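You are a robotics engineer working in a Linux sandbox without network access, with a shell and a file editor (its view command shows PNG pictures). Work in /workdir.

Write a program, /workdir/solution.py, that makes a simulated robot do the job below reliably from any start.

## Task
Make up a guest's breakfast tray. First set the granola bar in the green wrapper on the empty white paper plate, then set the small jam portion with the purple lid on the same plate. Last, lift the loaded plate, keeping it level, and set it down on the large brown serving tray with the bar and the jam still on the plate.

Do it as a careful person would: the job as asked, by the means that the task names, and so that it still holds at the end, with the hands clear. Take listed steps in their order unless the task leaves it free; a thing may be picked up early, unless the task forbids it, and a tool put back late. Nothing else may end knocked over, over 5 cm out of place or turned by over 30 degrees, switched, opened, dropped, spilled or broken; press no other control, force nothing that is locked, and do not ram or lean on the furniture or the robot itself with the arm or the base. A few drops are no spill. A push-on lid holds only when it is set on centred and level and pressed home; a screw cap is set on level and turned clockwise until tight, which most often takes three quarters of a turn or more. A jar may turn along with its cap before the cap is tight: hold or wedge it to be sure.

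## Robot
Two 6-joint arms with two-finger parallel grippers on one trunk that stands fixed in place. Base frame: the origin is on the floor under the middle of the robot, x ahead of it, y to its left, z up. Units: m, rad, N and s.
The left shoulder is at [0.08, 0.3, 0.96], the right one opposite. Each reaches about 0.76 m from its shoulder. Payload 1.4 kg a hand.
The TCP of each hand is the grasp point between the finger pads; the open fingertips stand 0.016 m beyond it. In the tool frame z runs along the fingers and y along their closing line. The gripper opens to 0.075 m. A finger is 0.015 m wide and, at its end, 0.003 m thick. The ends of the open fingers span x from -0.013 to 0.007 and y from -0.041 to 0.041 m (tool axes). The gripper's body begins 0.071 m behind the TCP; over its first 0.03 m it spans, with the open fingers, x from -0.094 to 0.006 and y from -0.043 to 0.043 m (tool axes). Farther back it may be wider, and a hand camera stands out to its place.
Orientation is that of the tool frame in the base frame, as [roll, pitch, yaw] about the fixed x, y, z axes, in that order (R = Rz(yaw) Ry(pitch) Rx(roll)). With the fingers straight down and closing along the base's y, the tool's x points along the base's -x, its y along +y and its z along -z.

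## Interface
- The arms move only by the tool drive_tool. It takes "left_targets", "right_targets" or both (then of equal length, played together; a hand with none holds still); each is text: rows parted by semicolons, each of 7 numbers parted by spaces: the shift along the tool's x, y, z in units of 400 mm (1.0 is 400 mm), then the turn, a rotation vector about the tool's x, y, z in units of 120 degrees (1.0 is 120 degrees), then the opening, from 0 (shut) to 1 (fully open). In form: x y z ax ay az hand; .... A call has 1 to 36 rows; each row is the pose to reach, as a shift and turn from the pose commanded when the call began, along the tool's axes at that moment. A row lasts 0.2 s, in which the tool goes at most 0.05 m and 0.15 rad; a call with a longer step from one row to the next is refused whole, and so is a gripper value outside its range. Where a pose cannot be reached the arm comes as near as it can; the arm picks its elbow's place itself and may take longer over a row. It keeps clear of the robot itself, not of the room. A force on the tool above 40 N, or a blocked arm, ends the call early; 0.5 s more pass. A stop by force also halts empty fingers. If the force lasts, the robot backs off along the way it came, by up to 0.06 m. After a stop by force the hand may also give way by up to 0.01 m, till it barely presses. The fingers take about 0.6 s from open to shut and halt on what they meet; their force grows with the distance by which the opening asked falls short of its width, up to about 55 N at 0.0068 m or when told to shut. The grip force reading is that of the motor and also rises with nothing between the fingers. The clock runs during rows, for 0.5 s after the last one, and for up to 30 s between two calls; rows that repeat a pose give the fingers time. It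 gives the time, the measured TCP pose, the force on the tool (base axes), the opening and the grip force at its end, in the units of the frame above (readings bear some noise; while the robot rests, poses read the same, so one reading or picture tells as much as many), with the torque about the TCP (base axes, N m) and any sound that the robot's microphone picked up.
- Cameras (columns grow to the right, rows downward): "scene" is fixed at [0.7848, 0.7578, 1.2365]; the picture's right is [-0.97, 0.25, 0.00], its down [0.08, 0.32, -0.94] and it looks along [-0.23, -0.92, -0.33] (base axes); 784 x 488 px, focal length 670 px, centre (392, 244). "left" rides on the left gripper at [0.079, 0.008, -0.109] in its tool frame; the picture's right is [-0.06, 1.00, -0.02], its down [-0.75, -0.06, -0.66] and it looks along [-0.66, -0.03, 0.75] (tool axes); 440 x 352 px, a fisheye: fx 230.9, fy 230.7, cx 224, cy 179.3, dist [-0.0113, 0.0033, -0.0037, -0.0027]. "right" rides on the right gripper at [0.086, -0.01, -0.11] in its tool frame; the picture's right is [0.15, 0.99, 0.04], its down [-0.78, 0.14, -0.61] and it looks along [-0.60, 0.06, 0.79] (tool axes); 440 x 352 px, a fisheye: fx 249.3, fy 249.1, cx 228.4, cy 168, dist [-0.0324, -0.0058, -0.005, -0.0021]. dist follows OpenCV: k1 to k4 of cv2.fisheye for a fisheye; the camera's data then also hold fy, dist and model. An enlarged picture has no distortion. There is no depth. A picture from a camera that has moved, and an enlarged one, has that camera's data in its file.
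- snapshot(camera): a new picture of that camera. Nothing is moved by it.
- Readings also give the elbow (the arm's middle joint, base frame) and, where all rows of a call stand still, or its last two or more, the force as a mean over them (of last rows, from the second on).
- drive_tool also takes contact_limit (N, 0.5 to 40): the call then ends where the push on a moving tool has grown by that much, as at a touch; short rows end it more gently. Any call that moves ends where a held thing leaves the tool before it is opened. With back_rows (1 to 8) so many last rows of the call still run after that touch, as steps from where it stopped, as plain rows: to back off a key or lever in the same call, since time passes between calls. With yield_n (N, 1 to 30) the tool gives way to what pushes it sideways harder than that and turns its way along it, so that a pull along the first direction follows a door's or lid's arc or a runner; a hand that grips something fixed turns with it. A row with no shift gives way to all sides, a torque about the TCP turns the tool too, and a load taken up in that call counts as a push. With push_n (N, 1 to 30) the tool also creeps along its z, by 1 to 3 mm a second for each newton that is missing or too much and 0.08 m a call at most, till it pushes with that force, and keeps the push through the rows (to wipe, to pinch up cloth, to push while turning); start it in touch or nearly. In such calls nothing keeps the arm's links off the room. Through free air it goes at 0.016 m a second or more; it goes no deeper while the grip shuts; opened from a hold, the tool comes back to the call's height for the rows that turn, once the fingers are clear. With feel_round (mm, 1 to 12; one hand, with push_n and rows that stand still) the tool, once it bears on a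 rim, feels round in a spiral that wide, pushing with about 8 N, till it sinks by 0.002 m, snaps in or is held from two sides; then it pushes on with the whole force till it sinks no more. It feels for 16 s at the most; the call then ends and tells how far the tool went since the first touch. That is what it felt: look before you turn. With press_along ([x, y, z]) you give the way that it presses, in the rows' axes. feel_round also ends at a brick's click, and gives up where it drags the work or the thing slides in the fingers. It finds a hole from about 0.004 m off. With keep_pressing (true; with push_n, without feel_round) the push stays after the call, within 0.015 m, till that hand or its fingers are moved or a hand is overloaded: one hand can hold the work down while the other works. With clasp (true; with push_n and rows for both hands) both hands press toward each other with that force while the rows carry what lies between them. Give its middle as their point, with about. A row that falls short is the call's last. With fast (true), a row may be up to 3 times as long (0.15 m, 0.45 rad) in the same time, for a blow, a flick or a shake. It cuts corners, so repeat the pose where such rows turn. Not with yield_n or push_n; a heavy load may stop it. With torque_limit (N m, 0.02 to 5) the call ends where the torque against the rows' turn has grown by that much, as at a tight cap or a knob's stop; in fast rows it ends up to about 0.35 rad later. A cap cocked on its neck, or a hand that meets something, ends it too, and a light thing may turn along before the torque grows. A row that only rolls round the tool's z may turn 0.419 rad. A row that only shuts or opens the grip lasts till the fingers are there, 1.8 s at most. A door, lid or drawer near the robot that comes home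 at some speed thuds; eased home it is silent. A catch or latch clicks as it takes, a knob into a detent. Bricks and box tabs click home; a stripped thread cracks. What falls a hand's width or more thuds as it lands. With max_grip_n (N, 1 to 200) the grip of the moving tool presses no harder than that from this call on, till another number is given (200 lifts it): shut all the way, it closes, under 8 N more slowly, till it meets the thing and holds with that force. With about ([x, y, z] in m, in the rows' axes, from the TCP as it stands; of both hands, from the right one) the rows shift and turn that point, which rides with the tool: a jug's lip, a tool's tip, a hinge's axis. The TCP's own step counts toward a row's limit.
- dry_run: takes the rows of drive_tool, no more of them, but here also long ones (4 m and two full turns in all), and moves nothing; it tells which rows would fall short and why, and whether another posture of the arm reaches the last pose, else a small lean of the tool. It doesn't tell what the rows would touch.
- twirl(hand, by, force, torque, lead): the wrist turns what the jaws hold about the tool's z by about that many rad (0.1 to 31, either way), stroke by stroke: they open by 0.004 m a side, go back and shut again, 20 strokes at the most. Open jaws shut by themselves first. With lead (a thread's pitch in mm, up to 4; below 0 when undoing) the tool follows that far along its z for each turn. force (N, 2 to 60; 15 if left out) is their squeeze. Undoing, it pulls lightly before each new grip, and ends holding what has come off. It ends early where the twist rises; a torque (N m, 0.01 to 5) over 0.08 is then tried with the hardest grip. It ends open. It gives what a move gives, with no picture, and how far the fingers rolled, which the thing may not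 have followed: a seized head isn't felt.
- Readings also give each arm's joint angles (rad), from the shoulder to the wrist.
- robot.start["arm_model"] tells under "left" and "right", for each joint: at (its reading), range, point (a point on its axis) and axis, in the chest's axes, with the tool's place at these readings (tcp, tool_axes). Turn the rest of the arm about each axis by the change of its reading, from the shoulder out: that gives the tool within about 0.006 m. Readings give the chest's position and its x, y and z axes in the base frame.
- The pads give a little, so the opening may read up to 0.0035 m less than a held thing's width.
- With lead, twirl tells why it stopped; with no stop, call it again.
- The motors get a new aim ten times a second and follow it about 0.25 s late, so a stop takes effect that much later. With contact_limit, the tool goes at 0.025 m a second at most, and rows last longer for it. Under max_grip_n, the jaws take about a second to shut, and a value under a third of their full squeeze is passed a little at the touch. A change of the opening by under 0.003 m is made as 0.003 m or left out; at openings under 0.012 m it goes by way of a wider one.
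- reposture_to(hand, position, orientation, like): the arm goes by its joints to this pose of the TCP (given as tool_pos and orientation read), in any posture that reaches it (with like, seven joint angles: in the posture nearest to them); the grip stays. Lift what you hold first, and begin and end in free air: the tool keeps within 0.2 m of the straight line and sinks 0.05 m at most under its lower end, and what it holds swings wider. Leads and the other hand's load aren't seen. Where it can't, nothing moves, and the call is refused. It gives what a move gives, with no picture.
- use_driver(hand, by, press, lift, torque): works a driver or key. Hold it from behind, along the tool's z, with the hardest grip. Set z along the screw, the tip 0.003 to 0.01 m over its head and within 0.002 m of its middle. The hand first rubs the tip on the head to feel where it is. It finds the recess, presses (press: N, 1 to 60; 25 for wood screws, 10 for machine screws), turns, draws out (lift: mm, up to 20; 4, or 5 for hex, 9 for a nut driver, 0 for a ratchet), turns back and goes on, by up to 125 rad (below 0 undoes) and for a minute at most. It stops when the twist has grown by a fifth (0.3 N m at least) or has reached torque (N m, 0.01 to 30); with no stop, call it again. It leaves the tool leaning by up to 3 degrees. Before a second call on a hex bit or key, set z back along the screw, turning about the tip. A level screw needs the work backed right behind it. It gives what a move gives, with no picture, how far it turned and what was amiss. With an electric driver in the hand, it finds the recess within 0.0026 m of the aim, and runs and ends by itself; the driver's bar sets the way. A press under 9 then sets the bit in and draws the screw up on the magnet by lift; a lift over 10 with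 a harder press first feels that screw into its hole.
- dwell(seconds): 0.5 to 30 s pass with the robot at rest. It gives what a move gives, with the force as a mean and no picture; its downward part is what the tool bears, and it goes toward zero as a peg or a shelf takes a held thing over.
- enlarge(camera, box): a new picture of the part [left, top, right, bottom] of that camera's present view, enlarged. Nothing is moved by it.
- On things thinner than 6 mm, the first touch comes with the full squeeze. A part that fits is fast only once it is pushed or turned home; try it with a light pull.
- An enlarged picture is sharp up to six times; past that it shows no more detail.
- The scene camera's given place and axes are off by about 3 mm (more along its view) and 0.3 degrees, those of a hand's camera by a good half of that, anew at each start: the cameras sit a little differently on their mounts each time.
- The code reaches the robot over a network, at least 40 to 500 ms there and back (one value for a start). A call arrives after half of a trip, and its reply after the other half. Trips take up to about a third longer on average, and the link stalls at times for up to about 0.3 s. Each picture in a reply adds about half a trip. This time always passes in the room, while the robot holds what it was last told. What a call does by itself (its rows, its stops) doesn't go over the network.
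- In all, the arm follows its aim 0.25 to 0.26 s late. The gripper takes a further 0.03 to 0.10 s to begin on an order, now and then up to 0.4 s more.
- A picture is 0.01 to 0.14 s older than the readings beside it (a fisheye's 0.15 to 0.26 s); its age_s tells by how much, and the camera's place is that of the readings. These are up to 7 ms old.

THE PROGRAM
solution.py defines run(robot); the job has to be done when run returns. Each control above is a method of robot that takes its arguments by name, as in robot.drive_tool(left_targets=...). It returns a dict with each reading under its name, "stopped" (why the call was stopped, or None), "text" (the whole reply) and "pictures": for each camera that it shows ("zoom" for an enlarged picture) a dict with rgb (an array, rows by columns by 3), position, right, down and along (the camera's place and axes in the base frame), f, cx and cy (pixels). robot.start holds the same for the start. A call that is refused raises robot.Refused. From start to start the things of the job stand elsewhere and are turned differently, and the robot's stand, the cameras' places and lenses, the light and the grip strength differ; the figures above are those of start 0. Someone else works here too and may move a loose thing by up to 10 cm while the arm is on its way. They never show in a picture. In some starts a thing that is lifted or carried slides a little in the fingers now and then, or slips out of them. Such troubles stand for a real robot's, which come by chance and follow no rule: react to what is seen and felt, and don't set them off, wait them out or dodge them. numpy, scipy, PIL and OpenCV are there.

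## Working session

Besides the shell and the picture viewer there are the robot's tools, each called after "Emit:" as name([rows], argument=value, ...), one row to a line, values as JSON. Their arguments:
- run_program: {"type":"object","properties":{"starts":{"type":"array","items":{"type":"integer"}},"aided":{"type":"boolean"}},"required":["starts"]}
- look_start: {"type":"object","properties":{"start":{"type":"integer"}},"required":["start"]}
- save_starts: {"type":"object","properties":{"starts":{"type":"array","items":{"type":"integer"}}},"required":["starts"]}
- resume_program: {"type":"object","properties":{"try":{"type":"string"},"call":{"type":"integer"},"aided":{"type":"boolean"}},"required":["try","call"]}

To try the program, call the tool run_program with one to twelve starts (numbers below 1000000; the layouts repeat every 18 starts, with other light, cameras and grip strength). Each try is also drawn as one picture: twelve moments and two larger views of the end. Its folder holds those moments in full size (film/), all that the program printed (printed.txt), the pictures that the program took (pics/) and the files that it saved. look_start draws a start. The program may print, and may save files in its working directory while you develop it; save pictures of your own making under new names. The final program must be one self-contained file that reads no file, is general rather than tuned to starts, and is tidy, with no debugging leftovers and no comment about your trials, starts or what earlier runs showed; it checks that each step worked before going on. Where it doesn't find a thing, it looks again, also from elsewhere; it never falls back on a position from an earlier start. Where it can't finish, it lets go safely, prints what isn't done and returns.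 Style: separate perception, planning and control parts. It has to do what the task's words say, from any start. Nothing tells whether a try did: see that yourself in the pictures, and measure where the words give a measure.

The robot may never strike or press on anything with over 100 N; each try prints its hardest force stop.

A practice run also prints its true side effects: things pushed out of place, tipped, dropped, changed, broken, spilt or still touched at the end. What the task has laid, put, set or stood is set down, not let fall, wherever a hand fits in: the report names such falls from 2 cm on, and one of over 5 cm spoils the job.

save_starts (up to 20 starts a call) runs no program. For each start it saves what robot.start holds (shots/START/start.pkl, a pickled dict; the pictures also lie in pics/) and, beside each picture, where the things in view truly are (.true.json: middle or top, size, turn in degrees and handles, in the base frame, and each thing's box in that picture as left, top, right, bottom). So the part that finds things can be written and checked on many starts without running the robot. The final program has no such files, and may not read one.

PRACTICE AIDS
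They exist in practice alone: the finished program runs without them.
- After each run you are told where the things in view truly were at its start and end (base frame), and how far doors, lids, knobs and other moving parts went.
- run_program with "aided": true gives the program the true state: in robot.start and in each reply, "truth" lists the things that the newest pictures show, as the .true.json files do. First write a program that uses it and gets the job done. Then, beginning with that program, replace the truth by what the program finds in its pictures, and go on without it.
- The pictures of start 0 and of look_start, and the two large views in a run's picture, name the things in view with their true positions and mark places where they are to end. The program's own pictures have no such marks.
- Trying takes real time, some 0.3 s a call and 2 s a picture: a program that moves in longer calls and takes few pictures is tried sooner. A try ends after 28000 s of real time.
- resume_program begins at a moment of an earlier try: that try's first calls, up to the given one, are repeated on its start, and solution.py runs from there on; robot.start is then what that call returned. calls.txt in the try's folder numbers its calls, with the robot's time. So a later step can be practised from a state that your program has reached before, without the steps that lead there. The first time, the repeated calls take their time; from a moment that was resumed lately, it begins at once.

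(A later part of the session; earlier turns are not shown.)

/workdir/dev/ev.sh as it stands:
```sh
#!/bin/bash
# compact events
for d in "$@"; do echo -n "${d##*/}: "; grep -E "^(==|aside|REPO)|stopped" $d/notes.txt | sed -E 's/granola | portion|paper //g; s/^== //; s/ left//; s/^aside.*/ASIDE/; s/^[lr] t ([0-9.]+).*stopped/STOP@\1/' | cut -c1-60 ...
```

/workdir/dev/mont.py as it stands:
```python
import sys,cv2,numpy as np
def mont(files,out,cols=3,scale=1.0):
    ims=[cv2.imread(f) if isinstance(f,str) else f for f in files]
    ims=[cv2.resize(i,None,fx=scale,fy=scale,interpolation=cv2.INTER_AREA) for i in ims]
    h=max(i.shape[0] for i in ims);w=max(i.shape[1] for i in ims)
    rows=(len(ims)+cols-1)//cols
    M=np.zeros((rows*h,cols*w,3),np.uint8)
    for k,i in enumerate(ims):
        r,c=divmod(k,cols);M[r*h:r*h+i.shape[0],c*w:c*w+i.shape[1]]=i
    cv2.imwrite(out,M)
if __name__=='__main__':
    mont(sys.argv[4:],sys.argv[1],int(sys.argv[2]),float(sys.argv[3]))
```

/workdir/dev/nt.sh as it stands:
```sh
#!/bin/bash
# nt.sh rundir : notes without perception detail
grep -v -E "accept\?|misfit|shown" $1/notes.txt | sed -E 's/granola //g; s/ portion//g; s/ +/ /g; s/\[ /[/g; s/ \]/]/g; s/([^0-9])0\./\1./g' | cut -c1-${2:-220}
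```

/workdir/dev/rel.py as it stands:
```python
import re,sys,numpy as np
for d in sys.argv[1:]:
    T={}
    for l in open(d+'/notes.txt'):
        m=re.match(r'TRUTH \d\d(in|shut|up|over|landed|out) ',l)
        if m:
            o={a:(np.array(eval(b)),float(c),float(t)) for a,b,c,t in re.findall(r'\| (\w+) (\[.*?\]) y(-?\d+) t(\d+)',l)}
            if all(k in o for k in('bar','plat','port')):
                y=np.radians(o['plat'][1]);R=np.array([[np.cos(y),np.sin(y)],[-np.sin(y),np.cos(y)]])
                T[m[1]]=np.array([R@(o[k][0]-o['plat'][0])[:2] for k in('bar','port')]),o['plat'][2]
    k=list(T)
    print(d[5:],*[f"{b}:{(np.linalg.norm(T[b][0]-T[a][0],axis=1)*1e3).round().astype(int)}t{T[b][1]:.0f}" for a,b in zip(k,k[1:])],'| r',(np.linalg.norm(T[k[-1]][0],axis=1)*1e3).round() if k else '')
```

Emit:
run_program(starts=[38,40,116,117,118,119,120,121,122,123,124,125], aided=true)

```text
start 38: the program ran to its end; ended at 204 s after 117 calls; force stops 0; side effects: none; picture: runs/041_start38/film.png
truly, at the start (base frame, m): granola bar middle [0.642, 0.194, 0.868], turned 125.0 degrees; paper plate middle [0.635, -0.051, 0.869], turned 11.0 degrees; jam portion middle [0.672, 0.099, 0.867], turned -32.0 degrees; serving tray middle [0.739, -0.441, 0.869], turned -92.0 degrees
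truly, at the end (base frame, m): granola bar middle [0.758, -0.449, 0.882], turned 93.0 degrees; paper plate middle [0.736, -0.443, 0.877], turned -45.0 degrees; jam portion middle [0.708, -0.426, 0.881], turned -66.0 degrees; serving tray middle [0.739, -0.441, 0.869], turned -92.0 degrees
truly, parts that move: crockery cupboard door turns from 0 (shut) to 100 (open) degrees: 0 at the start, 0 to 0 on the way, 0 at the end; upper cutlery drawer slides from 0 (shut) to 420 (open) mm: 0 at the start, 0 to 0 on the way, 0 at the end
Done: the plate stands on the tray with the granola bar and the jam on it.

start 40: the program ran to its end; ended at 205 s after 134 calls; force stops 0; side effects: none; picture: runs/041_start40/film.png
truly, at the start (base frame, m): granola bar middle [0.668, 0.303, 0.878], turned -13.0 degrees; paper plate middle [0.589, 0.036, 0.878], turned -13.0 degrees; jam portion middle [0.661, 0.185, 0.877], turned -47.0 degrees; serving tray middle [0.734, -0.331, 0.879], turned 79.0 degrees; upper cutlery drawer middle [0.713, -0.497, 0.66], slid to 0.0 (shut 0.0, open 0.42); crockery cupboard door middle [0.558, 0.23, 0.486], turned to 0.0 degrees (shut 0.0, open 100.0); plastic cup middle [0.834, 0.386, 0.913], turned 88.0 degrees
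truly, at the end (base frame, m): granola bar middle [0.725, -0.329, 0.891], turned -30.0 degrees; paper plate middle [0.737, -0.32, 0.886], turned -26.0 degrees; jam portion middle [0.747, -0.289, 0.89], turned -89.0 degrees; serving tray middle [0.734, -0.331, 0.879], turned 79.0 degrees; plastic cup middle [0.834, 0.386, 0.913], turned 88.0 degrees
truly, parts that move: upper cutlery drawer slides from 0 (shut) to 420 (open) mm: 0 at the start, 0 to 0 on the way, 0 at the end; crockery cupboard door turns from 0 (shut) to 100 (open) degrees: 0 at the start, 0 to 0 on the way, 0 at the end
Done: the plate stands on the tray with the granola bar and the jam on it.

start 116: the program ran to its end; ended at 169 s after 125 calls; force stops 0; side effects: none; picture: runs/041_start116/film.png
truly, at the start (base frame, m): granola bar middle [0.515, 0.358, 0.875], turned -109.0 degrees; paper plate middle [0.578, 0.138, 0.876], turned -171.0 degrees; jam portion middle [0.585, 0.383, 0.875], turned -1.0 degrees; serving tray middle [0.727, -0.167, 0.876], turned -174.0 degrees; upper cutlery drawer middle [0.67, -0.387, 0.658], slid to 0.0837 (shut 0.0, open 0.42); plastic fork middle [0.709, -0.239, 0.627], turned -83.0 degrees; plastic fork middle [0.735, -0.237, 0.627], turned -83.0 degrees; plastic fork tray middle [0.735, -0.236, 0.633], turned -84.0 degrees; plastic fork middle [0.727, -0.399, 0.627], turned -83.0 degrees; plastic fork middle [0.693, -0.081, 0.627], turned -83.0 degrees; plastic fork middle [0.762, -0.233, 0.627], turned -83.0 degrees
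truly, at the end (base frame, m): granola bar middle [0.713, -0.184, 0.889], turned 136.0 degrees; paper plate middle [0.73, -0.164, 0.884], turned 173.0 degrees; jam portion middle [0.765, -0.156, 0.888], turned -148.0 degrees; serving tray middle [0.727, -0.167, 0.876], turned -174.0 degrees; plastic cup middle [0.794, 0.512, 0.911], turned 37.0 degrees
truly, parts that move: upper cutlery drawer slides from 0 (shut) to 420 (open) mm: 83.7 at the start, 83.7 to 83.7 on the way, 83.7 at the end; crockery cupboard door turns from 0 (shut) to 100 (open) degrees: 0 at the start, 0 to 0 on the way, 0 at the end
Done: the plate stands on the tray with the granola bar and the jam on it.

start 117: the program ran to its end; ended at 184 s after 125 calls; force stops 0; side effects: none; picture: runs/041_start117/film.png
truly, at the start (base frame, m): granola bar middle [0.678, 0.293, 0.866], turned -61.0 degrees; paper plate middle [0.548, 0.037, 0.866], turned 9.0 degrees; jam portion middle [0.554, 0.334, 0.865], turned 75.0 degrees; serving tray middle [0.616, -0.345, 0.867], turned -66.0 degrees; upper cutlery drawer middle [0.644, -0.497, 0.648], slid to 0.0 (shut 0.0, open 0.42)
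truly, at the end (base frame, m): granola bar middle [0.601, -0.353, 0.879], turned -72.0 degrees; paper plate middle [0.622, -0.341, 0.874], turned -31.0 degrees; jam portion middle [0.664, -0.327, 0.878], turned -28.0 degrees; serving tray middle [0.616, -0.345, 0.867], turned -66.0 degrees; plastic cup middle [0.775, 0.467, 0.902], turned 31.0 degrees; upper cutlery drawer middle [0.644, -0.497, 0.648], slid to 0.0 (shut 0.0, open 0.42)
truly, parts that move: upper cutlery drawer slides from 0 (shut) to 420 (open) mm: 0 at the start, 0 to 0 on the way, 0 at the end; crockery cupboard door turns from 0 (shut) to 100 (open) degrees: 0 at the start, 0 to 0 on the way, 0 at the end
Done: the plate stands on the tray with the granola bar and the jam on it.

start 118: the program ran to its end; ended at 165 s after 120 calls; force stops 0; side effects: none; picture: runs/041_start118/film.png
truly, at the start (base frame, m): granola bar middle [0.523, 0.32, 0.869], turned 95.0 degrees; paper plate middle [0.532, 0.009, 0.87], turned 1.0 degrees; jam portion middle [0.524, 0.189, 0.868], turned -114.0 degrees; serving tray middle [0.692, -0.327, 0.87], turned 78.0 degrees; upper cutlery drawer middle [0.671, -0.501, 0.652], slid to 0.0 (shut 0.0, open 0.42)
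truly, at the end (base frame, m): granola bar middle [0.683, -0.35, 0.883], turned 136.0 degrees; paper plate middle [0.7, -0.326, 0.878], turned -19.0 degrees; jam portion middle [0.727, -0.314, 0.882], turned -142.0 degrees; serving tray middle [0.692, -0.327, 0.87], turned 78.0 degrees; plastic cup middle [0.762, 0.443, 0.906], turned 40.0 degrees
truly, parts that move: upper cutlery drawer slides from 0 (shut) to 420 (open) mm: 0 at the start, 0 to 0 on the way, 0 at the end; crockery cupboard door turns from 0 (shut) to 100 (open) degrees: 0 at the start, 0 to 0 on the way, 0 at the end
Done: the plate stands on the tray with the granola bar and the jam on it.

start 119: the program ran to its end; ended at 185 s after 116 calls; force stops 0; side effects: none; picture: runs/041_start119/film.png
truly, at the start (base frame, m): granola bar middle [0.653, 0.269, 0.883], turned 35.0 degrees; paper plate middle [0.597, -0.031, 0.883], turned 172.0 degrees; jam portion middle [0.581, 0.127, 0.881], turned -84.0 degrees; serving tray middle [0.699, -0.378, 0.884], turned -79.0 degrees; upper cutlery drawer middle [0.698, -0.538, 0.665], slid to 0.0 (shut 0.0, open 0.42); crockery cupboard door middle [0.562, 0.192, 0.49], turned to 0.0 degrees (shut 0.0, open 100.0)
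truly, at the end (base frame, m): granola bar middle [0.692, -0.373, 0.896], turned -84.0 degrees; paper plate middle [0.714, -0.382, 0.891], turned 123.0 degrees; jam portion middle [0.746, -0.366, 0.895], turned 170.0 degrees; serving tray middle [0.699, -0.378, 0.884], turned -79.0 degrees; plastic cup middle [0.892, 0.356, 0.92], turned 71.0 degrees
truly, parts that move: upper cutlery drawer slides from 0 (shut) to 420 (open) mm: 0 at the start, 0 to 0 on the way, 0 at the end; crockery cupboard door turns from 0 (shut) to 100 (open) degrees: 0 at the start, 0 to 0 on the way, 0 at the end
Done: the plate stands on the tray with the granola bar and the jam on it.

start 120: the program ran to its end; ended at 277 s after 151 calls; force stops 0; side effects: none; picture: runs/041_start120/film.png
truly, at the start (base frame, m): granola bar middle [0.62, 0.213, 0.88], turned 31.0 degrees; paper plate middle [0.54, -0.074, 0.881], turned -19.0 degrees; jam portion middle [0.598, 0.079, 0.879], turned -147.0 degrees; serving tray middle [0.578, -0.497, 0.881], turned -92.0 degrees; upper cutlery drawer middle [0.601, -0.593, 0.662], slid to 0.0 (shut 0.0, open 0.42); crockery cupboard door middle [0.523, 0.146, 0.488], turned to 0.0 degrees (shut 0.0, open 100.0)
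truly, at the end (base frame, m): granola bar middle [0.585, -0.505, 0.894], turned -68.0 degrees; paper plate middle [0.591, -0.494, 0.889], turned -83.0 degrees; jam portion middle [0.563, -0.482, 0.908], turned -176.0 degrees; serving tray middle [0.578, -0.497, 0.881], turned -92.0 degrees; plastic cup middle [0.859, 0.333, 0.915], turned 71.0 degrees
truly, parts that move: upper cutlery drawer slides from 0 (shut) to 420 (open) mm: 0 at the start, 0 to 0 on the way, 0 at the end; crockery cupboard door turns from 0 (shut) to 100 (open) degrees: 0 at the start, 0 to 0 on the way, 0 at the end
Stopped: cannot find the granola bar.
Not done: the granola bar on the plate.
Not done: the jam portion on the plate.
Not done: the plate on the tray.

start 121: the program ran to its end; ended at 154 s after 116 calls; force stops 0; side effects: none; picture: runs/041_start121/film.png
truly, at the start (base frame, m): granola bar middle [0.68, 0.302, 0.882], turned 128.0 degrees; paper plate middle [0.584, 0.091, 0.882], turned 10.0 degrees; jam portion middle [0.558, 0.26, 0.881], turned -14.0 degrees; serving tray middle [0.701, -0.235, 0.883], turned 94.0 degrees; crockery cupboard door middle [0.445, 0.267, 0.49], turned to 16.9 degrees (shut 0.0, open 100.0); upper cutlery drawer middle [0.75, -0.424, 0.664], slid to 0.0 (shut 0.0, open 0.42)
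truly, at the end (base frame, m): granola bar middle [0.682, -0.226, 0.895], turned 98.0 degrees; paper plate middle [0.708, -0.226, 0.89], turned -46.0 degrees; jam portion middle [0.738, -0.204, 0.894], turned -123.0 degrees; serving tray middle [0.701, -0.235, 0.883], turned 94.0 degrees; plastic cup middle [0.83, 0.461, 0.918], turned 56.0 degrees
truly, parts that move: crockery cupboard door turns from 0 (shut) to 100 (open) degrees: 16.9 at the start, 16.9 to 16.9 on the way, 16.9 at the end; upper cutlery drawer slides from 0 (shut) to 420 (open) mm: 0 at the start, 0 to 0 on the way, 0 at the end
Done: the plate stands on the tray with the granola bar and the jam on it.

start 122: the program ran to its end; ended at 170 s after 111 calls; force stops 0; side effects: none; picture: runs/041_start122/film.png
truly, at the start (base frame, m): granola bar middle [0.6, 0.286, 0.876], turned -178.0 degrees; paper plate middle [0.583, -0.004, 0.876], turned -106.0 degrees; jam portion middle [0.568, 0.206, 0.874], turned -121.0 degrees; serving tray middle [0.725, -0.353, 0.877], turned -104.0 degrees; upper cutlery drawer middle [0.671, -0.489, 0.658], slid to 0.0 (shut 0.0, open 0.42); crockery cupboard door middle [0.545, 0.243, 0.483], turned to 0.0 degrees (shut 0.0, open 100.0)
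truly, at the end (base frame, m): granola bar middle [0.697, -0.351, 0.889], turned 129.0 degrees; paper plate middle [0.72, -0.347, 0.884], turned -124.0 degrees; jam portion middle [0.733, -0.313, 0.888], turned -153.0 degrees; serving tray middle [0.725, -0.353, 0.877], turned -104.0 degrees; plastic cup middle [0.833, 0.486, 0.915], turned 37.0 degrees
truly, parts that move: upper cutlery drawer slides from 0 (shut) to 420 (open) mm: 0 at the start, 0 to 0 on the way, 0 at the end; crockery cupboard door turns from 0 (shut) to 100 (open) degrees: 0 at the start, 0 to 0 on the way, 0 at the end
Done: the plate stands on the tray with the granola bar and the jam on it.

start 123: the program ran to its end; ended at 187 s after 131 calls; force stops 0; side effects: none; picture: runs/041_start123/film.png
truly, at the start (base frame, m): granola bar middle [0.624, 0.203, 0.878], turned -142.0 degrees; paper plate middle [0.621, 0.02, 0.878], turned 12.0 degrees; jam portion middle [0.724, 0.186, 0.876], turned 83.0 degrees; serving tray middle [0.729, -0.314, 0.879], turned -81.0 degrees; upper cutlery drawer middle [0.666, -0.495, 0.66], slid to 0.0498 (shut 0.0, open 0.42); plastic fork tray middle [0.755, -0.357, 0.636], turned -93.0 degrees
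truly, at the end (base frame, m): granola bar middle [0.737, -0.272, 0.897], turned 115.0 degrees; paper plate middle [0.714, -0.32, 0.886], turned -41.0 degrees; jam portion middle [0.7, -0.324, 0.89], turned 27.0 degrees; serving tray middle [0.728, -0.314, 0.879], turned -81.0 degrees
truly, parts that move: upper cutlery drawer slides from 0 (shut) to 420 (open) mm: 49.8 at the start, 49.8 to 49.8 on the way, 49.8 at the end; crockery cupboard door turns from 0 (shut) to 100 (open) degrees: 0 at the start, 0 to 0 on the way, 0 at the end
Done: the plate stands on the tray with the granola bar and the jam on it.

start 124: the program ran to its end; ended at 180 s after 115 calls; force stops 0; side effects: none; picture: runs/041_start124/film.png
truly, at the start (base frame, m): granola bar middle [0.591, 0.404, 0.881], turned 103.0 degrees; paper plate middle [0.598, 0.04, 0.881], turned -6.0 degrees; jam portion middle [0.688, 0.201, 0.88], turned 95.0 degrees; serving tray middle [0.738, -0.285, 0.882], turned 96.0 degrees
truly, at the end (base frame, m): granola bar middle [0.735, -0.29, 0.894], turned 111.0 degrees; paper plate middle [0.748, -0.293, 0.889], turned -59.0 degrees; jam portion middle [0.789, -0.282, 0.893], turned 2.0 degrees; serving tray middle [0.738, -0.285, 0.882], turned 96.0 degrees; plastic cup middle [0.817, 0.425, 0.92], turned 66.0 degrees
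truly, parts that move: upper cutlery drawer slides from 0 (shut) to 420 (open) mm: 0 at the start, 0 to 0 on the way, 0 at the end
Done: the plate stands on the tray with the granola bar and the jam on it.

start 125: the program ran to its end; ended at 183 s after 118 calls; force stops 0; side effects: none; picture: runs/041_start125/film.png
truly, at the start (base frame, m): granola bar middle [0.581, 0.39, 0.865], turned -42.0 degrees; paper plate middle [0.633, 0.096, 0.865], turned -1.0 degrees; jam portion middle [0.574, 0.288, 0.864], turned 25.0 degrees; serving tray middle [0.755, -0.33, 0.866], turned 178.0 degrees
truly, at the end (base frame, m): granola bar middle [0.739, -0.342, 0.878], turned -52.0 degrees; paper plate middle [0.761, -0.323, 0.873], turned -22.0 degrees; jam portion middle [0.782, -0.303, 0.877], turned 36.0 degrees; serving tray middle [0.755, -0.33, 0.866], turned 178.0 degrees
truly, parts that move: crockery cupboard door turns from 0 (shut) to 100 (open) degrees: 13.5 at the start, 13.5 to 13.5 on the way, 13.5 at the end; upper cutlery drawer slides from 0 (shut) to 420 (open) mm: 0 at the start, 0 to 0 on the way, 0 at the end
Done: the plate stands on the tray with the granola bar and the jam on it.
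```

```bash
cd /workdir/dev; ./ev.sh ../runs/041_*; python3 rel.py ../runs/041_*; for s in 120 123; do ./nt.sh ../runs/041_start$s 200 | grep -E "TRUTH|==|held"; done; ./nt.sh ../runs/041_start120 170 | sed -n '/TRUTH [0-9]*in/,/landed/p' | grep -E "^r t|TRUTH" | cut -c1-130;  ./nt.sh ../runs/041_start123 170 | sed -n '/TRUTH [0-9]*in/,/landed/p' | grep -E "^r t|TRUTH" | cut -c1-130
```

```text
041_start116: bar;put bar;jam;put jam;plate right;put plate;
041_start117: bar;put bar;jam;put jam;plate right;put plate;
041_start118: bar;put bar;jam;put jam;plate right;put plate;
041_start119: bar;put bar;jam;put jam;plate right;put plate;
041_start120: bar;put bar;jam;put jam;plate right;put plate;
041_start121: bar;put bar;jam;put jam;plate right;put plate;
041_start122: bar;put bar;jam;put jam;plate right;put plate;
041_start123: bar;STOP@35.6 in row 6 (left hand): the held thing the tool; the;bar;put bar;STOP@68 in row 18 (left hand): the held thing the tool; the ;jam;put jam;plate right;put plate;
041_start124: bar;put bar;jam;put jam;plate right;put plate;
041_start125: bar;put bar;jam;put jam;plate right;put plate;
041_start38: bar;put bar;jam;put jam;plate right;put plate;
041_start40: bar;STOP@35.1 in row 5 (left hand): the held thing the tool; the;bar;put bar;jam;put jam;plate right;put plate;
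ns/041_start116 shut:[1 2]t1 up:[0 1]t1 over:[1 1]t3 landed:[1 1]t3 out:[1 0]t0 | r [26. 36.]
ns/041_start117 shut:[0 6]t2 up:[0 1]t1 over:[1 1]t1 landed:[1 1]t1 out:[0 0]t0 | r [24. 44.]
ns/041_start118 shut:[1 1]t1 up:[1 1]t1 over:[1 0]t1 landed:[0 0]t2 out:[0 0]t0 | r [29. 30.]
ns/041_start119 shut:[6 6]t2 up:[0 1]t3 over:[0 1]t0 landed:[0 1]t3 out:[0 0]t0 | r [24. 36.]
ns/041_start120 shut:[1 1]t1 up:[1 2]t3 over:[0 1]t2 landed:[1 1]t1 out:[0 0]t0 | r [13. 30.]
ns/041_start121 shut:[1 0]t0 up:[0 0]t1 over:[1 1]t1 landed:[0 1]t2 out:[0 1]t0 | r [26. 37.]
ns/041_start122 shut:[6 2]t2 up:[1 0]t2 over:[1 1]t1 landed:[1 1]t3 out:[0 0]t0 | r [23. 36.]
ns/041_start123 shut:[16  2]t1 up:[1 1]t2 over:[1 0]t2 landed:[1 1]t2 out:[1 1]t0 | r [53. 15.]
ns/041_start124 shut:[13  9]t2 up:[1 1]t3 over:[2 1]t2 landed:[1 1]t3 out:[1 1]t0 | r [13. 42.]
ns/041_start125 shut:[3 1]t1 up:[1 1]t2 over:[1 1]t1 landed:[1 1]t3 out:[1 0]t0 | r [29. 29.]
ns/041_start38 shut:[10  3]t2 up:[1 1]t3 over:[1 1]t3 landed:[1 1]t3 out:[0 0]t0 | r [23. 33.]
ns/041_start40 shut:[10  2]t3 up:[0 0]t4 over:[0 0]t1 landed:[0 0]t5 out:[1 1]t0 | r [15. 33.]
== bar left
TRUTH 01down | bar [.645, .277, .88] y28 t0 | plat [.54, -.074, .881] y-19 t0 | port [.598, .079, .879] y-147 t0 | tray [.578, -.497, .881] y-92 t0
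TRUTH 02held | bar [.643, .277, .916] y28 t0 | plat [.54, -.074, .881] y-19 t0 | port [.598, .079, .879] y-147 t0 | tray [.578, -.497, .881] y-92 t0
== put bar
TRUTH 03set | bar [.56, -.05, .886] y-39 t0 | plat [.54, -.074, .881] y-19 t0 | port [.598, .079, .879] y-147 t0 | tray [.578, -.497, .881] y-92 t0
== jam left
TRUTH 04down | bar [.56, -.05, .886] y-39 t0 | plat [.54, -.074, .881] y-19 t0 | port [.598, .079, .879] y-147 t0 | tray [.578, -.497, .881] y-92 t0
TRUTH 05held | bar [.56, -.05, .886] y-39 t0 | plat [.54, -.074, .881] y-19 t0 | port [.598, .081, .914] y-147 t0 | tray [.578, -.497, .881] y-92 t0
== put jam
TRUTH 06set | bar [.547, -.085, .886] y-5 t0 | plat [.54, -.074, .881] y-19 t0 | port [.516, -.093, .901] y-114 t2 | tray [.578, -.497, .881] y-92 t0
== plate right
TRUTH 07in | bar [.547, -.085, .886] y-5 t0 | plat [.54, -.074, .881] y-19 t0 | port [.516, -.093, .9] y-113 t0 | tray [.578, -.497, .881] y-92 t0
TRUTH 08shut | bar [.55, -.084, .886] y-6 t1 | plat [.543, -.074, .881] y-20 t1 | port [.519, -.092, .901] y-114 t1 | tray [.578, -.497, .881] y-92 t0
== put plate
TRUTH 09up | bar [.546, -.087, .905] y-7 t3 | plat [.539, -.076, .901] y-22 t3 | port [.516, -.095, .921] y-115 t3 | tray [.578, -.497, .881] y-92 t0
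held [-.0019 -.0313 .1012] [.0326 -.8924 -.4501]
held [-.0006 -.0317 .1012] [.0366 -.8912 -.4522]
TRUTH 10over | bar [.58, -.503, .91] y-67 t2 | plat [.586, -.491, .906] y-82 t2 | port [.558, -.48, .926] y-175 t2 | tray [.578, -.497, .881] y-92 t0
TRUTH 11landed | bar [.585, -.505, .895] y-68 t1 | plat [.591, -.494, .89] y-83 t1 | port [.563, -.482, .909] y-176 t1 | tray [.578, -.497, .881] y-92 t0
TRUTH 12out | bar [.585, -.505, .894] y-68 t0 | plat [.591, -.494, .889] y-83 t0 | port [.563, -.482, .908] y-176 t0 | tray [.578, -.497, .881] y-92 t0
== bar left
TRUTH 01down | bar [.624, .203, .878] y-142 t0 | plat [.621, .02, .878] y12 t0 | port [.724, .186, .876] y83 t0 | tray [.729, -.314, .879] y-81 t0
l t 35.6 true [.6195 .2079 .9101] lag [-3.7 -.3 -13.3] F [-5.2 1.6 -.2] elb .707 .62 w .0221 .1 stopped: stopped in row 6 (left hand): the held thing left the tool; the commanded pose is now the measu
== bar left
TRUTH 02down | bar [.621, .205, .878] y-142 t0 | plat [.621, .02, .878] y12 t0 | port [.724, .186, .876] y83 t0 | tray [.729, -.314, .879] y-81 t0
TRUTH 03held | bar [.621, .205, .915] y-142 t0 | plat [.621, .02, .878] y12 t0 | port [.724, .186, .876] y83 t0 | tray [.729, -.314, .879] y-81 t0
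== put bar
l t 68 true [.5713 .0434 .9347] lag [6.8 20. 3.7] F [-6.4 2.9 -1.5] elb .871 .8 w .0156 .2 stopped: stopped in row 18 (left hand): the held thing left the tool; the commanded pose is now the measured 
== jam left
TRUTH 04down | bar [.582, .077, .891] y174 t7 | plat [.621, .02, .878] y12 t0 | port [.724, .186, .876] y83 t0 | tray [.729, -.314, .879] y-81 t0
TRUTH 05held | bar [.582, .077, .891] y174 t7 | plat [.621, .02, .878] y12 t0 | port [.716, .19, .909] y83 t2 | tray [.729, -.314, .879] y-81 t0
== put jam
TRUTH 06set | bar [.582, .076, .891] y174 t7 | plat [.621, .02, .878] y12 t0 | port [.614, .005, .882] y81 t1 | tray [.729, -.314, .879] y-81 t0
== plate right
TRUTH 07in | bar [.582, .076, .891] y174 t7 | plat [.621, .02, .878] y12 t0 | port [.614, .005, .882] y81 t0 | tray [.729, -.314, .879] y-81 t0
TRUTH 08shut | bar [.601, .065, .891] y167 t7 | plat [.626, .018, .879] y10 t1 | port [.62, .004, .883] y78 t1 | tray [.729, -.314, .879] y-81 t0
== put plate
TRUTH 09up | bar [.597, .06, .912] y167 t7 | plat [.621, .012, .901] y10 t2 | port [.615, -.001, .905] y78 t2 | tray [.729, -.314, .879] y-81 t0
held [.0012 -.0336 .0993] [.0117 -.8905 -.4549]
held [.0018 -.0332 .0994] [.0247 -.892 -.4514]
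TRUTH 10over | bar [.731, -.266, .908] y116 t6 | plat [.708, -.315, .898] y-41 t2 | port [.694, -.319, .902] y27 t2 | tray [.729, -.314, .879] y-81 t0
TRUTH 11landed | bar [.737, -.271, .899] y115 t5 | plat [.715, -.32, .889] y-41 t2 | port [.7, -.324, .892] y26 t2 | tray [.729, -.314, .879] y-81 t0
TRUTH 12out | bar [.737, -.272, .897] y115 t6 | plat [.714, -.32, .886] y-41 t0 | port [.7, -.324, .89] y27 t0 | tray [.728, -.314, .879] y-81 t0
TRUTH 07in | bar [.547, -.085, .886] y-5 t0 | plat [.54, -.074, .881] y-19 t0 | port [.516, -.093, .9] y-113 t0 | tray [.578, -.49
r t 167.2 true [.4396 -.0982 .8991] lag [-2.4 -.7 -.7] F [-2.5 -1.5 .] elb 2.498 2.49 w .0192 .1
r t 169.2 true [.44 -.0978 .8995] lag [-2. -.3 .4] F [-2.4 -.8 .7] elb 2.498 2.49 w .0108 .1
r t 170.8 true [.4398 -.0979 .8983] lag [-2.2 -.4 .1] F [-2.1 -1.6 .3] elb 2.498 2.49 w .0072 .2
r t 172.3 true [.4402 -.0981 .8974] lag [-1.8 -.6 -.6] F [-2.6 -1.1 .5] elb 2.498 2.49 w .0044 .3
r t 174.3 true [.4404 -.0976 .8973] lag [-1.6 -.1 -.7] F [-2.4 -1.2 .7] elb 2.498 2.49 w .0032 9.6
TRUTH 08shut | bar [.55, -.084, .886] y-6 t1 | plat [.543, -.074, .881] y-20 t1 | port [.519, -.092, .901] y-114 t1 | tray [.578, 
r t 176.4 true [.4375 -.0992 .9147] lag [-2.9 -1.6 -10.6] F [.2 -.4 -3.2] elb 2.496 2.49 w .0024 7.2
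r t 177.7 true [.4362 -.0998 .9207] lag [-4.2 -2.2 -13.1] F [.3 -.1 -5.3] elb 2.494 2.48 w .0024 7.4
TRUTH 09up | bar [.546, -.087, .905] y-7 t3 | plat [.539, -.076, .901] y-22 t3 | port [.516, -.095, .921] y-115 t3 | tray [.578, -
r t 190.4 true [.5109 -.4221 .9247] lag [-2.2 2.8 -3.7] F [-3.5 .3 -.2] elb 2.119 2.11 w .0024 6.9
TRUTH 10over | bar [.58, -.503, .91] y-67 t2 | plat [.586, -.491, .906] y-82 t2 | port [.558, -.48, .926] y-175 t2 | tray [.578, -
r t 199.6 true [.5117 -.4218 .9128] lag [-2.2 2.2 -3.5] F [-.7 -.2 1.1] elb 2.121 2.12 w .0024 7.5
r t 200.9 true [.5161 -.4226 .9048] lag [1.2 2.5 1.5] F [-1.6 -.2 2.] elb 2.121 2.12 w .0024 6.9
r t 201.9 true [.5164 -.4229 .9039] lag [2.6 2.9 4.6] F [.3 -.4 2.9] elb 2.126 2.13 w .0024 7.2
r t 203 true [.5171 -.4234 .9031] lag [3.3 2.4 7.8] F [-1. 1.6 3.5] elb 2.129 2.14 w .0024 7.3
r t 204 true [.5173 -.4232 .9037] lag [3.5 2.6 3.4] F [1.4 .8 .4] elb 2.129 2.13 w .0024 6.8
r t 205.1 true [.5173 -.4232 .9039] lag [3.5 2.6 .3] F [1.5 .1 -1.1] elb 2.129 2.13 w .0024 7.3
TRUTH 11landed | bar [.585, -.505, .895] y-68 t1 | plat [.591, -.494, .89] y-83 t1 | port [.563, -.482, .909] y-176 t1 | tray [.57
TRUTH 07in | bar [.582, .076, .891] y174 t7 | plat [.621, .02, .878] y12 t0 | port [.614, .005, .882] y81 t0 | tray [.729, -.314, 
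r t 144.2 true [.5357 -.0174 .8918] lag [-5.1 1.9 -.3] F [-1.2 -.8 1.6] elb 1.862 1.85 w .0186 0
r t 145.3 true [.5355 -.0172 .8915] lag [-5.3 2.1 .2] F [-2.9 -1.6 1.8] elb 1.862 1.85 w .0117 0
r t 146.3 true [.5355 -.0169 .8909] lag [-5.3 2.4 .3] F [-.4 -.1 1.9] elb 1.862 1.85 w .0076 .1
r t 148.2 true [.5353 -.0168 .8887] lag [-5.5 2.5 -1.7] F [-2.8 -.7 1.] elb 1.862 1.85 w .0035 2.2
r t 149.5 true [.535 -.017 .8882] lag [-5.8 2.3 -2.2] F [-2.2 -2.4 1.5] elb 1.862 1.85 w .003 8.2
TRUTH 08shut | bar [.601, .065, .891] y167 t7 | plat [.626, .018, .879] y10 t1 | port [.62, .004, .883] y78 t1 | tray [.729, -.314
r t 151.5 true [.5313 -.0178 .899] lag [-3.7 -.8 -17.2] F [3.4 2.7 -2.3] elb 1.868 1.87 w .003 8.1
r t 152.6 true [.5301 -.019 .9097] lag [-4.9 -2. -18.5] F [1.4 .5 -3.2] elb 1.868 1.85 w .003 8.1
r t 153.5 true [.5285 -.0197 .9132] lag [-6.5 -2.7 -20.2] F [4.6 1.5 -5.] elb 1.868 1.85 w .003 8.2
TRUTH 09up | bar [.597, .06, .912] y167 t7 | plat [.621, .012, .901] y10 t2 | port [.615, -.001, .905] y78 t2 | tray [.729, -.314,
r t 161.4 true [.6305 -.2629 .9136] lag [-4.7 6.6 -4.8] F [-2.7 -1.4 .1] elb 1.337 1.31 w .0028 7.2
TRUTH 10over | bar [.731, -.266, .908] y116 t6 | plat [.708, -.315, .898] y-41 t2 | port [.694, -.319, .902] y27 t2 | tray [.729, 
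r t 166.4 true [.6311 -.2638 .9035] lag [-4.2 5.7 -2.9] F [1.3 1. .9] elb 1.335 1.33 w .0028 6.9
r t 167.6 true [.6359 -.2665 .8982] lag [-1.5 5.8 4.8] F [-4.6 -.7 2.9] elb 1.344 1.33 w .0028 7.3
r t 168.5 true [.6366 -.267 .8975] lag [-.5 6.8 8.1] F [-1. .7 2.6] elb 1.353 1.34 w .0028 7.3
r t 169.5 true [.6374 -.267 .8974] lag [.3 6.8 12.] F [-.8 .5 3.6] elb 1.351 1.34 w .0028 7
r t 170.4 true [.6374 -.267 .8977] lag [.3 6.8 7.3] F [.7 1.7 2.3] elb 1.353 1.34 w .0028 6.4
r t 171.4 true [.6374 -.2669 .8977] lag [.3 6.9 3.1] F [-2.1 .1 1.6] elb 1.351 1.34 w .0028 6.5
TRUTH 11landed | bar [.737, -.271, .899] y115 t5 | plat [.715, -.32, .889] y-41 t2 | port [.7, -.324, .892] y26 t2 | tray [.729, -
```

```bash
cd /workdir/dev; ./nt.sh ../runs/041_start120 230 | sed -n '/== put bar/,/== plate/p' | grep -v "^l t" ; ./nt.sh ../runs/041_start120 130 | sed -n '/== put jam/,/06set/p'; R=../runs/041_start120; ls $R/look*.jpg | wc -l; python3 mont.py m1.png 4 1.0 $R/look0[6789].jpg $R/look1[01].jpg $R/look{19,20,21,22,23,24}.jpg
```

```text
== put bar
place bar cost .7393 d [.018 .024] swing/tip [. .] slack/over/near/lens [.014 .002 .06 .046]
LOOK 6 left err [1.4837 -.6954 2.6312] +- [.2685 .359 .7628] | plate [.54 -.074 .878 . 1. . .] | jam [.594 .08 .878 122.962 1.032 . .]
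place bar cost 1.055 d [.018 .024] swing/tip [. .] slack/over/near/lens [.014 .002 .062 .047]
touched [4.038 -2.3193 5.3338]
TRUTH 03set | bar [.56, -.05, .886] y-39 t0 | plat [.54, -.074, .881] y-19 t0 | port [.598, .079, .879] y-147 t0 | tray [.578, -.497, .881] y-92 t0
LOOK 7 left err [1.2576 -1.1105 3.0711] +- [.4418 .4368 2.3521] | plate [.541 -.069 .878 . 1. . .] | bar [.561 -.044 .884 141.865 .996 .681 .824] | jam [.595 .085 .878 124.441 1.03 . .]
== jam left
pick jam cost .3 skew/lean/side [. 36. .] off 0 need 36 slack .01864 gaps [.013 .021 .045] open .06413 True
LOOK 8 left err [1.276 -1.0747 6.0714] +- [.3393 .2928 1.4046] | plate [.544 -.073 .878 . .999 . .] | bar [.563 -.049 .884 141.798 .999 .287 -.207] | jam [.598 .082 .878 123.731 1.041 . .]
pick jam cost .3474 skew/lean/side [. 36. .] off 0 need 36 slack .01577 gaps [.013 .022 .045] open .06452 True
still there? [4.353]
touched [1.3931 .0011 -.1676]
TRUTH 04down | bar [.56, -.05, .886] y-39 t0 | plat [.54, -.074, .881] y-19 t0 | port [.598, .079, .879] y-147 t0 | tray [.578, -.497, .881] y-92 t0
TRUTH 05held | bar [.56, -.05, .886] y-39 t0 | plat [.54, -.074, .881] y-19 t0 | port [.598, .081, .914] y-147 t0 | tray [.578, -.497, .881] y-92 t0
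== put jam
place jam cost .8154 d [-.03 -.012] swing/tip [16. .] slack/over/near/lens [.02 . .01 .051]
LOOK 9 left err [.9548 -.7295 2.4612] +- [.2898 .2968 .8478] | plate [.539 -.073 .878 . 1. . .]
place jam cost 1.057 d [-.024 -.018] swing/tip [16. .] slack/over/near/lens [.015 . .011 .051]
touched [3.6451 -5.0522 16.5638]
place jam cost .7252 d [-.024 -.018] swing/tip [16. .] slack/over/near/lens [.015 . .011 .051]
LOOK 10 left err [1.0199 -.6026 2.2504] +- [.2659 .2672 .8083] | plate [.539 -.073 .878 . 1. . .]
place jam cost .7322 d [-.024 -.018] swing/tip [16. .] slack/over/near/lens [.015 . .011 .051]
touched [3.7264 -6.9949 16.1531]
place jam cost .7225 d [-.024 -.018] swing/tip [16. .] slack/over/near/lens [.015 . .011 .051]
LOOK 11 left err [1.0228 -.6431 2.123] +- [.2402 .2439 .7864] | plate [.539 -.073 .878 . 1. . .]
place jam cost .7281 d [-.024 -.018] swing/tip [16. .] slack/over/near/lens [.015 . .011 .051]
touched [6.0002 -3.9914 17.7256]
TRUTH 06set | bar [.547, -.085, .886] y-5 t0 | plat [.54, -.074, .881] y-19 t0 | port [.516, -.093, .901] y-114 t2 | tray [.578, -.497, .881] y-92 t0
LOOK 12 left err [.6437 -.8962 -1.1111] +- [.4701 .4953 2.4547] | plate [.536 -.067 .878 . 1.001 . .] | bar [.546 -.075 .884 174.392 .994 .554 1.284] | jam [.53 -.1 .885 156.354 1.044 -.501 -.167]
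LOOK 13 right err [-1.234 2.1308 4.1565] +- [.2115 .4735 1.9042] | plate [.544 -.076 .878 . 1.001 . .] | tray [.58 -.498 .878 87.43 .995 . .] | jam [.531 -.08 .885 156.935 1.054 .657 -.189]
== plate right
== put jam
place jam cost .8154 d [-.03 -.012] swing/tip [16. .] slack/over/near/lens [.02 . .01 .051]
l t 98.7 true [.4685 -.0648 .9369] lag [.8 1.8 2.4] F [-4.9 5.9 -2.8] elb .853 .84 w .0344 7.4
LOOK 9 left err [.9548 -.7295 2.4612] +- [.2898 .2968 .8478] | plate [.539 -.073 .878 . 1. . .]
place jam cost 1.057 d [-.024 -.018] swing/tip [16. .] slack/over/near/lens [.015 . .011 .051]
l t 101.6 true [.5081 -.0902 .9356] lag [-1.7 -1.4 4.2] F [-8. 7.5 -1.9] elb .525 .52 w .0344 7.8
l t 102.9 true [.508 -.0908 .9215] lag [-2.6 -1.4 .1] F [7.6 -7.5 1.7] elb .581 .59 w .0344 7.2
l t 104.4 true [.5142 -.0945 .918] lag [2.4 -5.7 13.6] F [6.2 -6. 4.8] elb .679 .69 w .0344 7.4
touched [3.6451 -5.0522 16.5638]
l t 105.4 true [.513 -.0929 .9177] lag [1.2 -4.1 8.3] F [-8.6 8.1 -3.1] elb .672 .67 w .0344 7.3
l t 106.5 true [.5116 -.091 .9189] lag [-.2 -2.2 5.9] F [-1.1 -.1 .4] elb .656 .64 w .0344 7.1
l t 107.9 true [.5099 -.0909 .929] lag [-1.7 .1 -2.9] F [-3.7 4.7 -1.7] elb .581 .57 w .0344 7.1
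place jam cost .7252 d [-.024 -.018] swing/tip [16. .] slack/over/near/lens [.015 . .011 .051]
l t 109.7 true [.4711 -.0708 .9246] lag [2.3 1.9 -10.] F [-1.5 3.4 -1.5] elb .752 .76 w .0344 7.5
l t 111 true [.4702 -.0702 .9353] lag [1.4 2.5 -7.3] F [-2.4 2.6 -2.7] elb .705 .71 w .0344 7
LOOK 10 left err [1.0199 -.6026 2.2504] +- [.2659 .2672 .8083] | plate [.539 -.073 .878 . 1. . .]
place jam cost .7322 d [-.024 -.018] swing/tip [16. .] slack/over/near/lens [.015 . .011 .051]
l t 113.9 true [.5062 -.09 .9353] lag [-3.8 -.9 3.9] F [-8.4 8.3 -1.8] elb .541 .53 w .0344 7.2
l t 115.2 true [.5073 -.0913 .9203] lag [-3.1 -1.9 -1.1] F [5.7 -6. 1.8] elb .607 .6 w .0344 6.7
l t 116.7 true [.5141 -.0964 .9176] lag [2.2 -7.9 13.2] F [4.7 -6.4 2.7] elb .684 .71 w .0344 7.9
touched [3.7264 -6.9949 16.1531]
l t 117.7 true [.5126 -.0947 .9174] lag [.7 -6.2 8.] F [-6.1 5.5 -1.5] elb .675 .68 w .0344 6.6
l t 118.8 true [.5105 -.0928 .9179] lag [-1.4 -4.3 5.3] F [-7.7 6.3 -1.] elb .661 .66 w .0344 7.2
l t 120.3 true [.5097 -.0938 .9288] lag [-.8 -1. -3.1] F [4.9 -5.8 1.] elb .574 .56 w .0344 7.2
place jam cost .7225 d [-.024 -.018] swing/tip [16. .] slack/over/near/lens [.015 . .011 .051]
l t 122.1 true [.4687 -.0695 .9262] lag [.1 3.1 -8.4] F [-4.6 5.3 -3.9] elb .794 .77 w .0344 7.3
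l t 123.1 true [.4691 -.0701 .9383] lag [.5 2.5 -3.] F [-8.9 8.4 -4.8] elb .745 .72 w .034 6.5
LOOK 11 left err [1.0228 -.6431 2.123] +- [.2402 .2439 .7864] | plate [.539 -.073 .878 . 1. . .]
place jam cost .7281 d [-.024 -.018] swing/tip [16. .] slack/over/near/lens [.015 . .011 .051]
l t 126 true [.5043 -.0904 .9339] lag [-5.7 -1.2 2.5] F [-9.2 9.8 -3.3] elb .569 .52 w .034 7
l t 127.3 true [.5066 -.0922 .9235] lag [-3.8 -2.7 2.1] F [6.6 -5.7 1.7] elb .604 .6 w .034 6.5
l t 128.4 true [.5101 -.0887 .9226] lag [-3.5 -1.5 3.] F [-7.5 8.2 -2.1] elb .604 .59 w .034 6.7
l t 129.6 true [.5164 -.0935 .9191] lag [2.6 -5.9 14.7] F [7.9 -7.5 6.] elb .684 .69 w .034 6.5
touched [6.0002 -3.9914 17.7256]
l t 130.7 true [.5151 -.0925 .9195] lag [1.3 -4.9 10.1] F [.9 -1.5 .2] elb .67 .66 w .034 7.1
l t 131.7 true [.5127 -.0901 .9197] lag [-1.1 -2.5 5.6] F [-6.8 5.7 -1.7] elb .656 .63 w .034 6.5
TRUTH 06set | bar [.547, -.085, .886] y-5 t0 | plat [.54, -.074, .881] y-19 t0 | port [.516, -.093, .901] y-114 t2 | tray [.578, -
30
```

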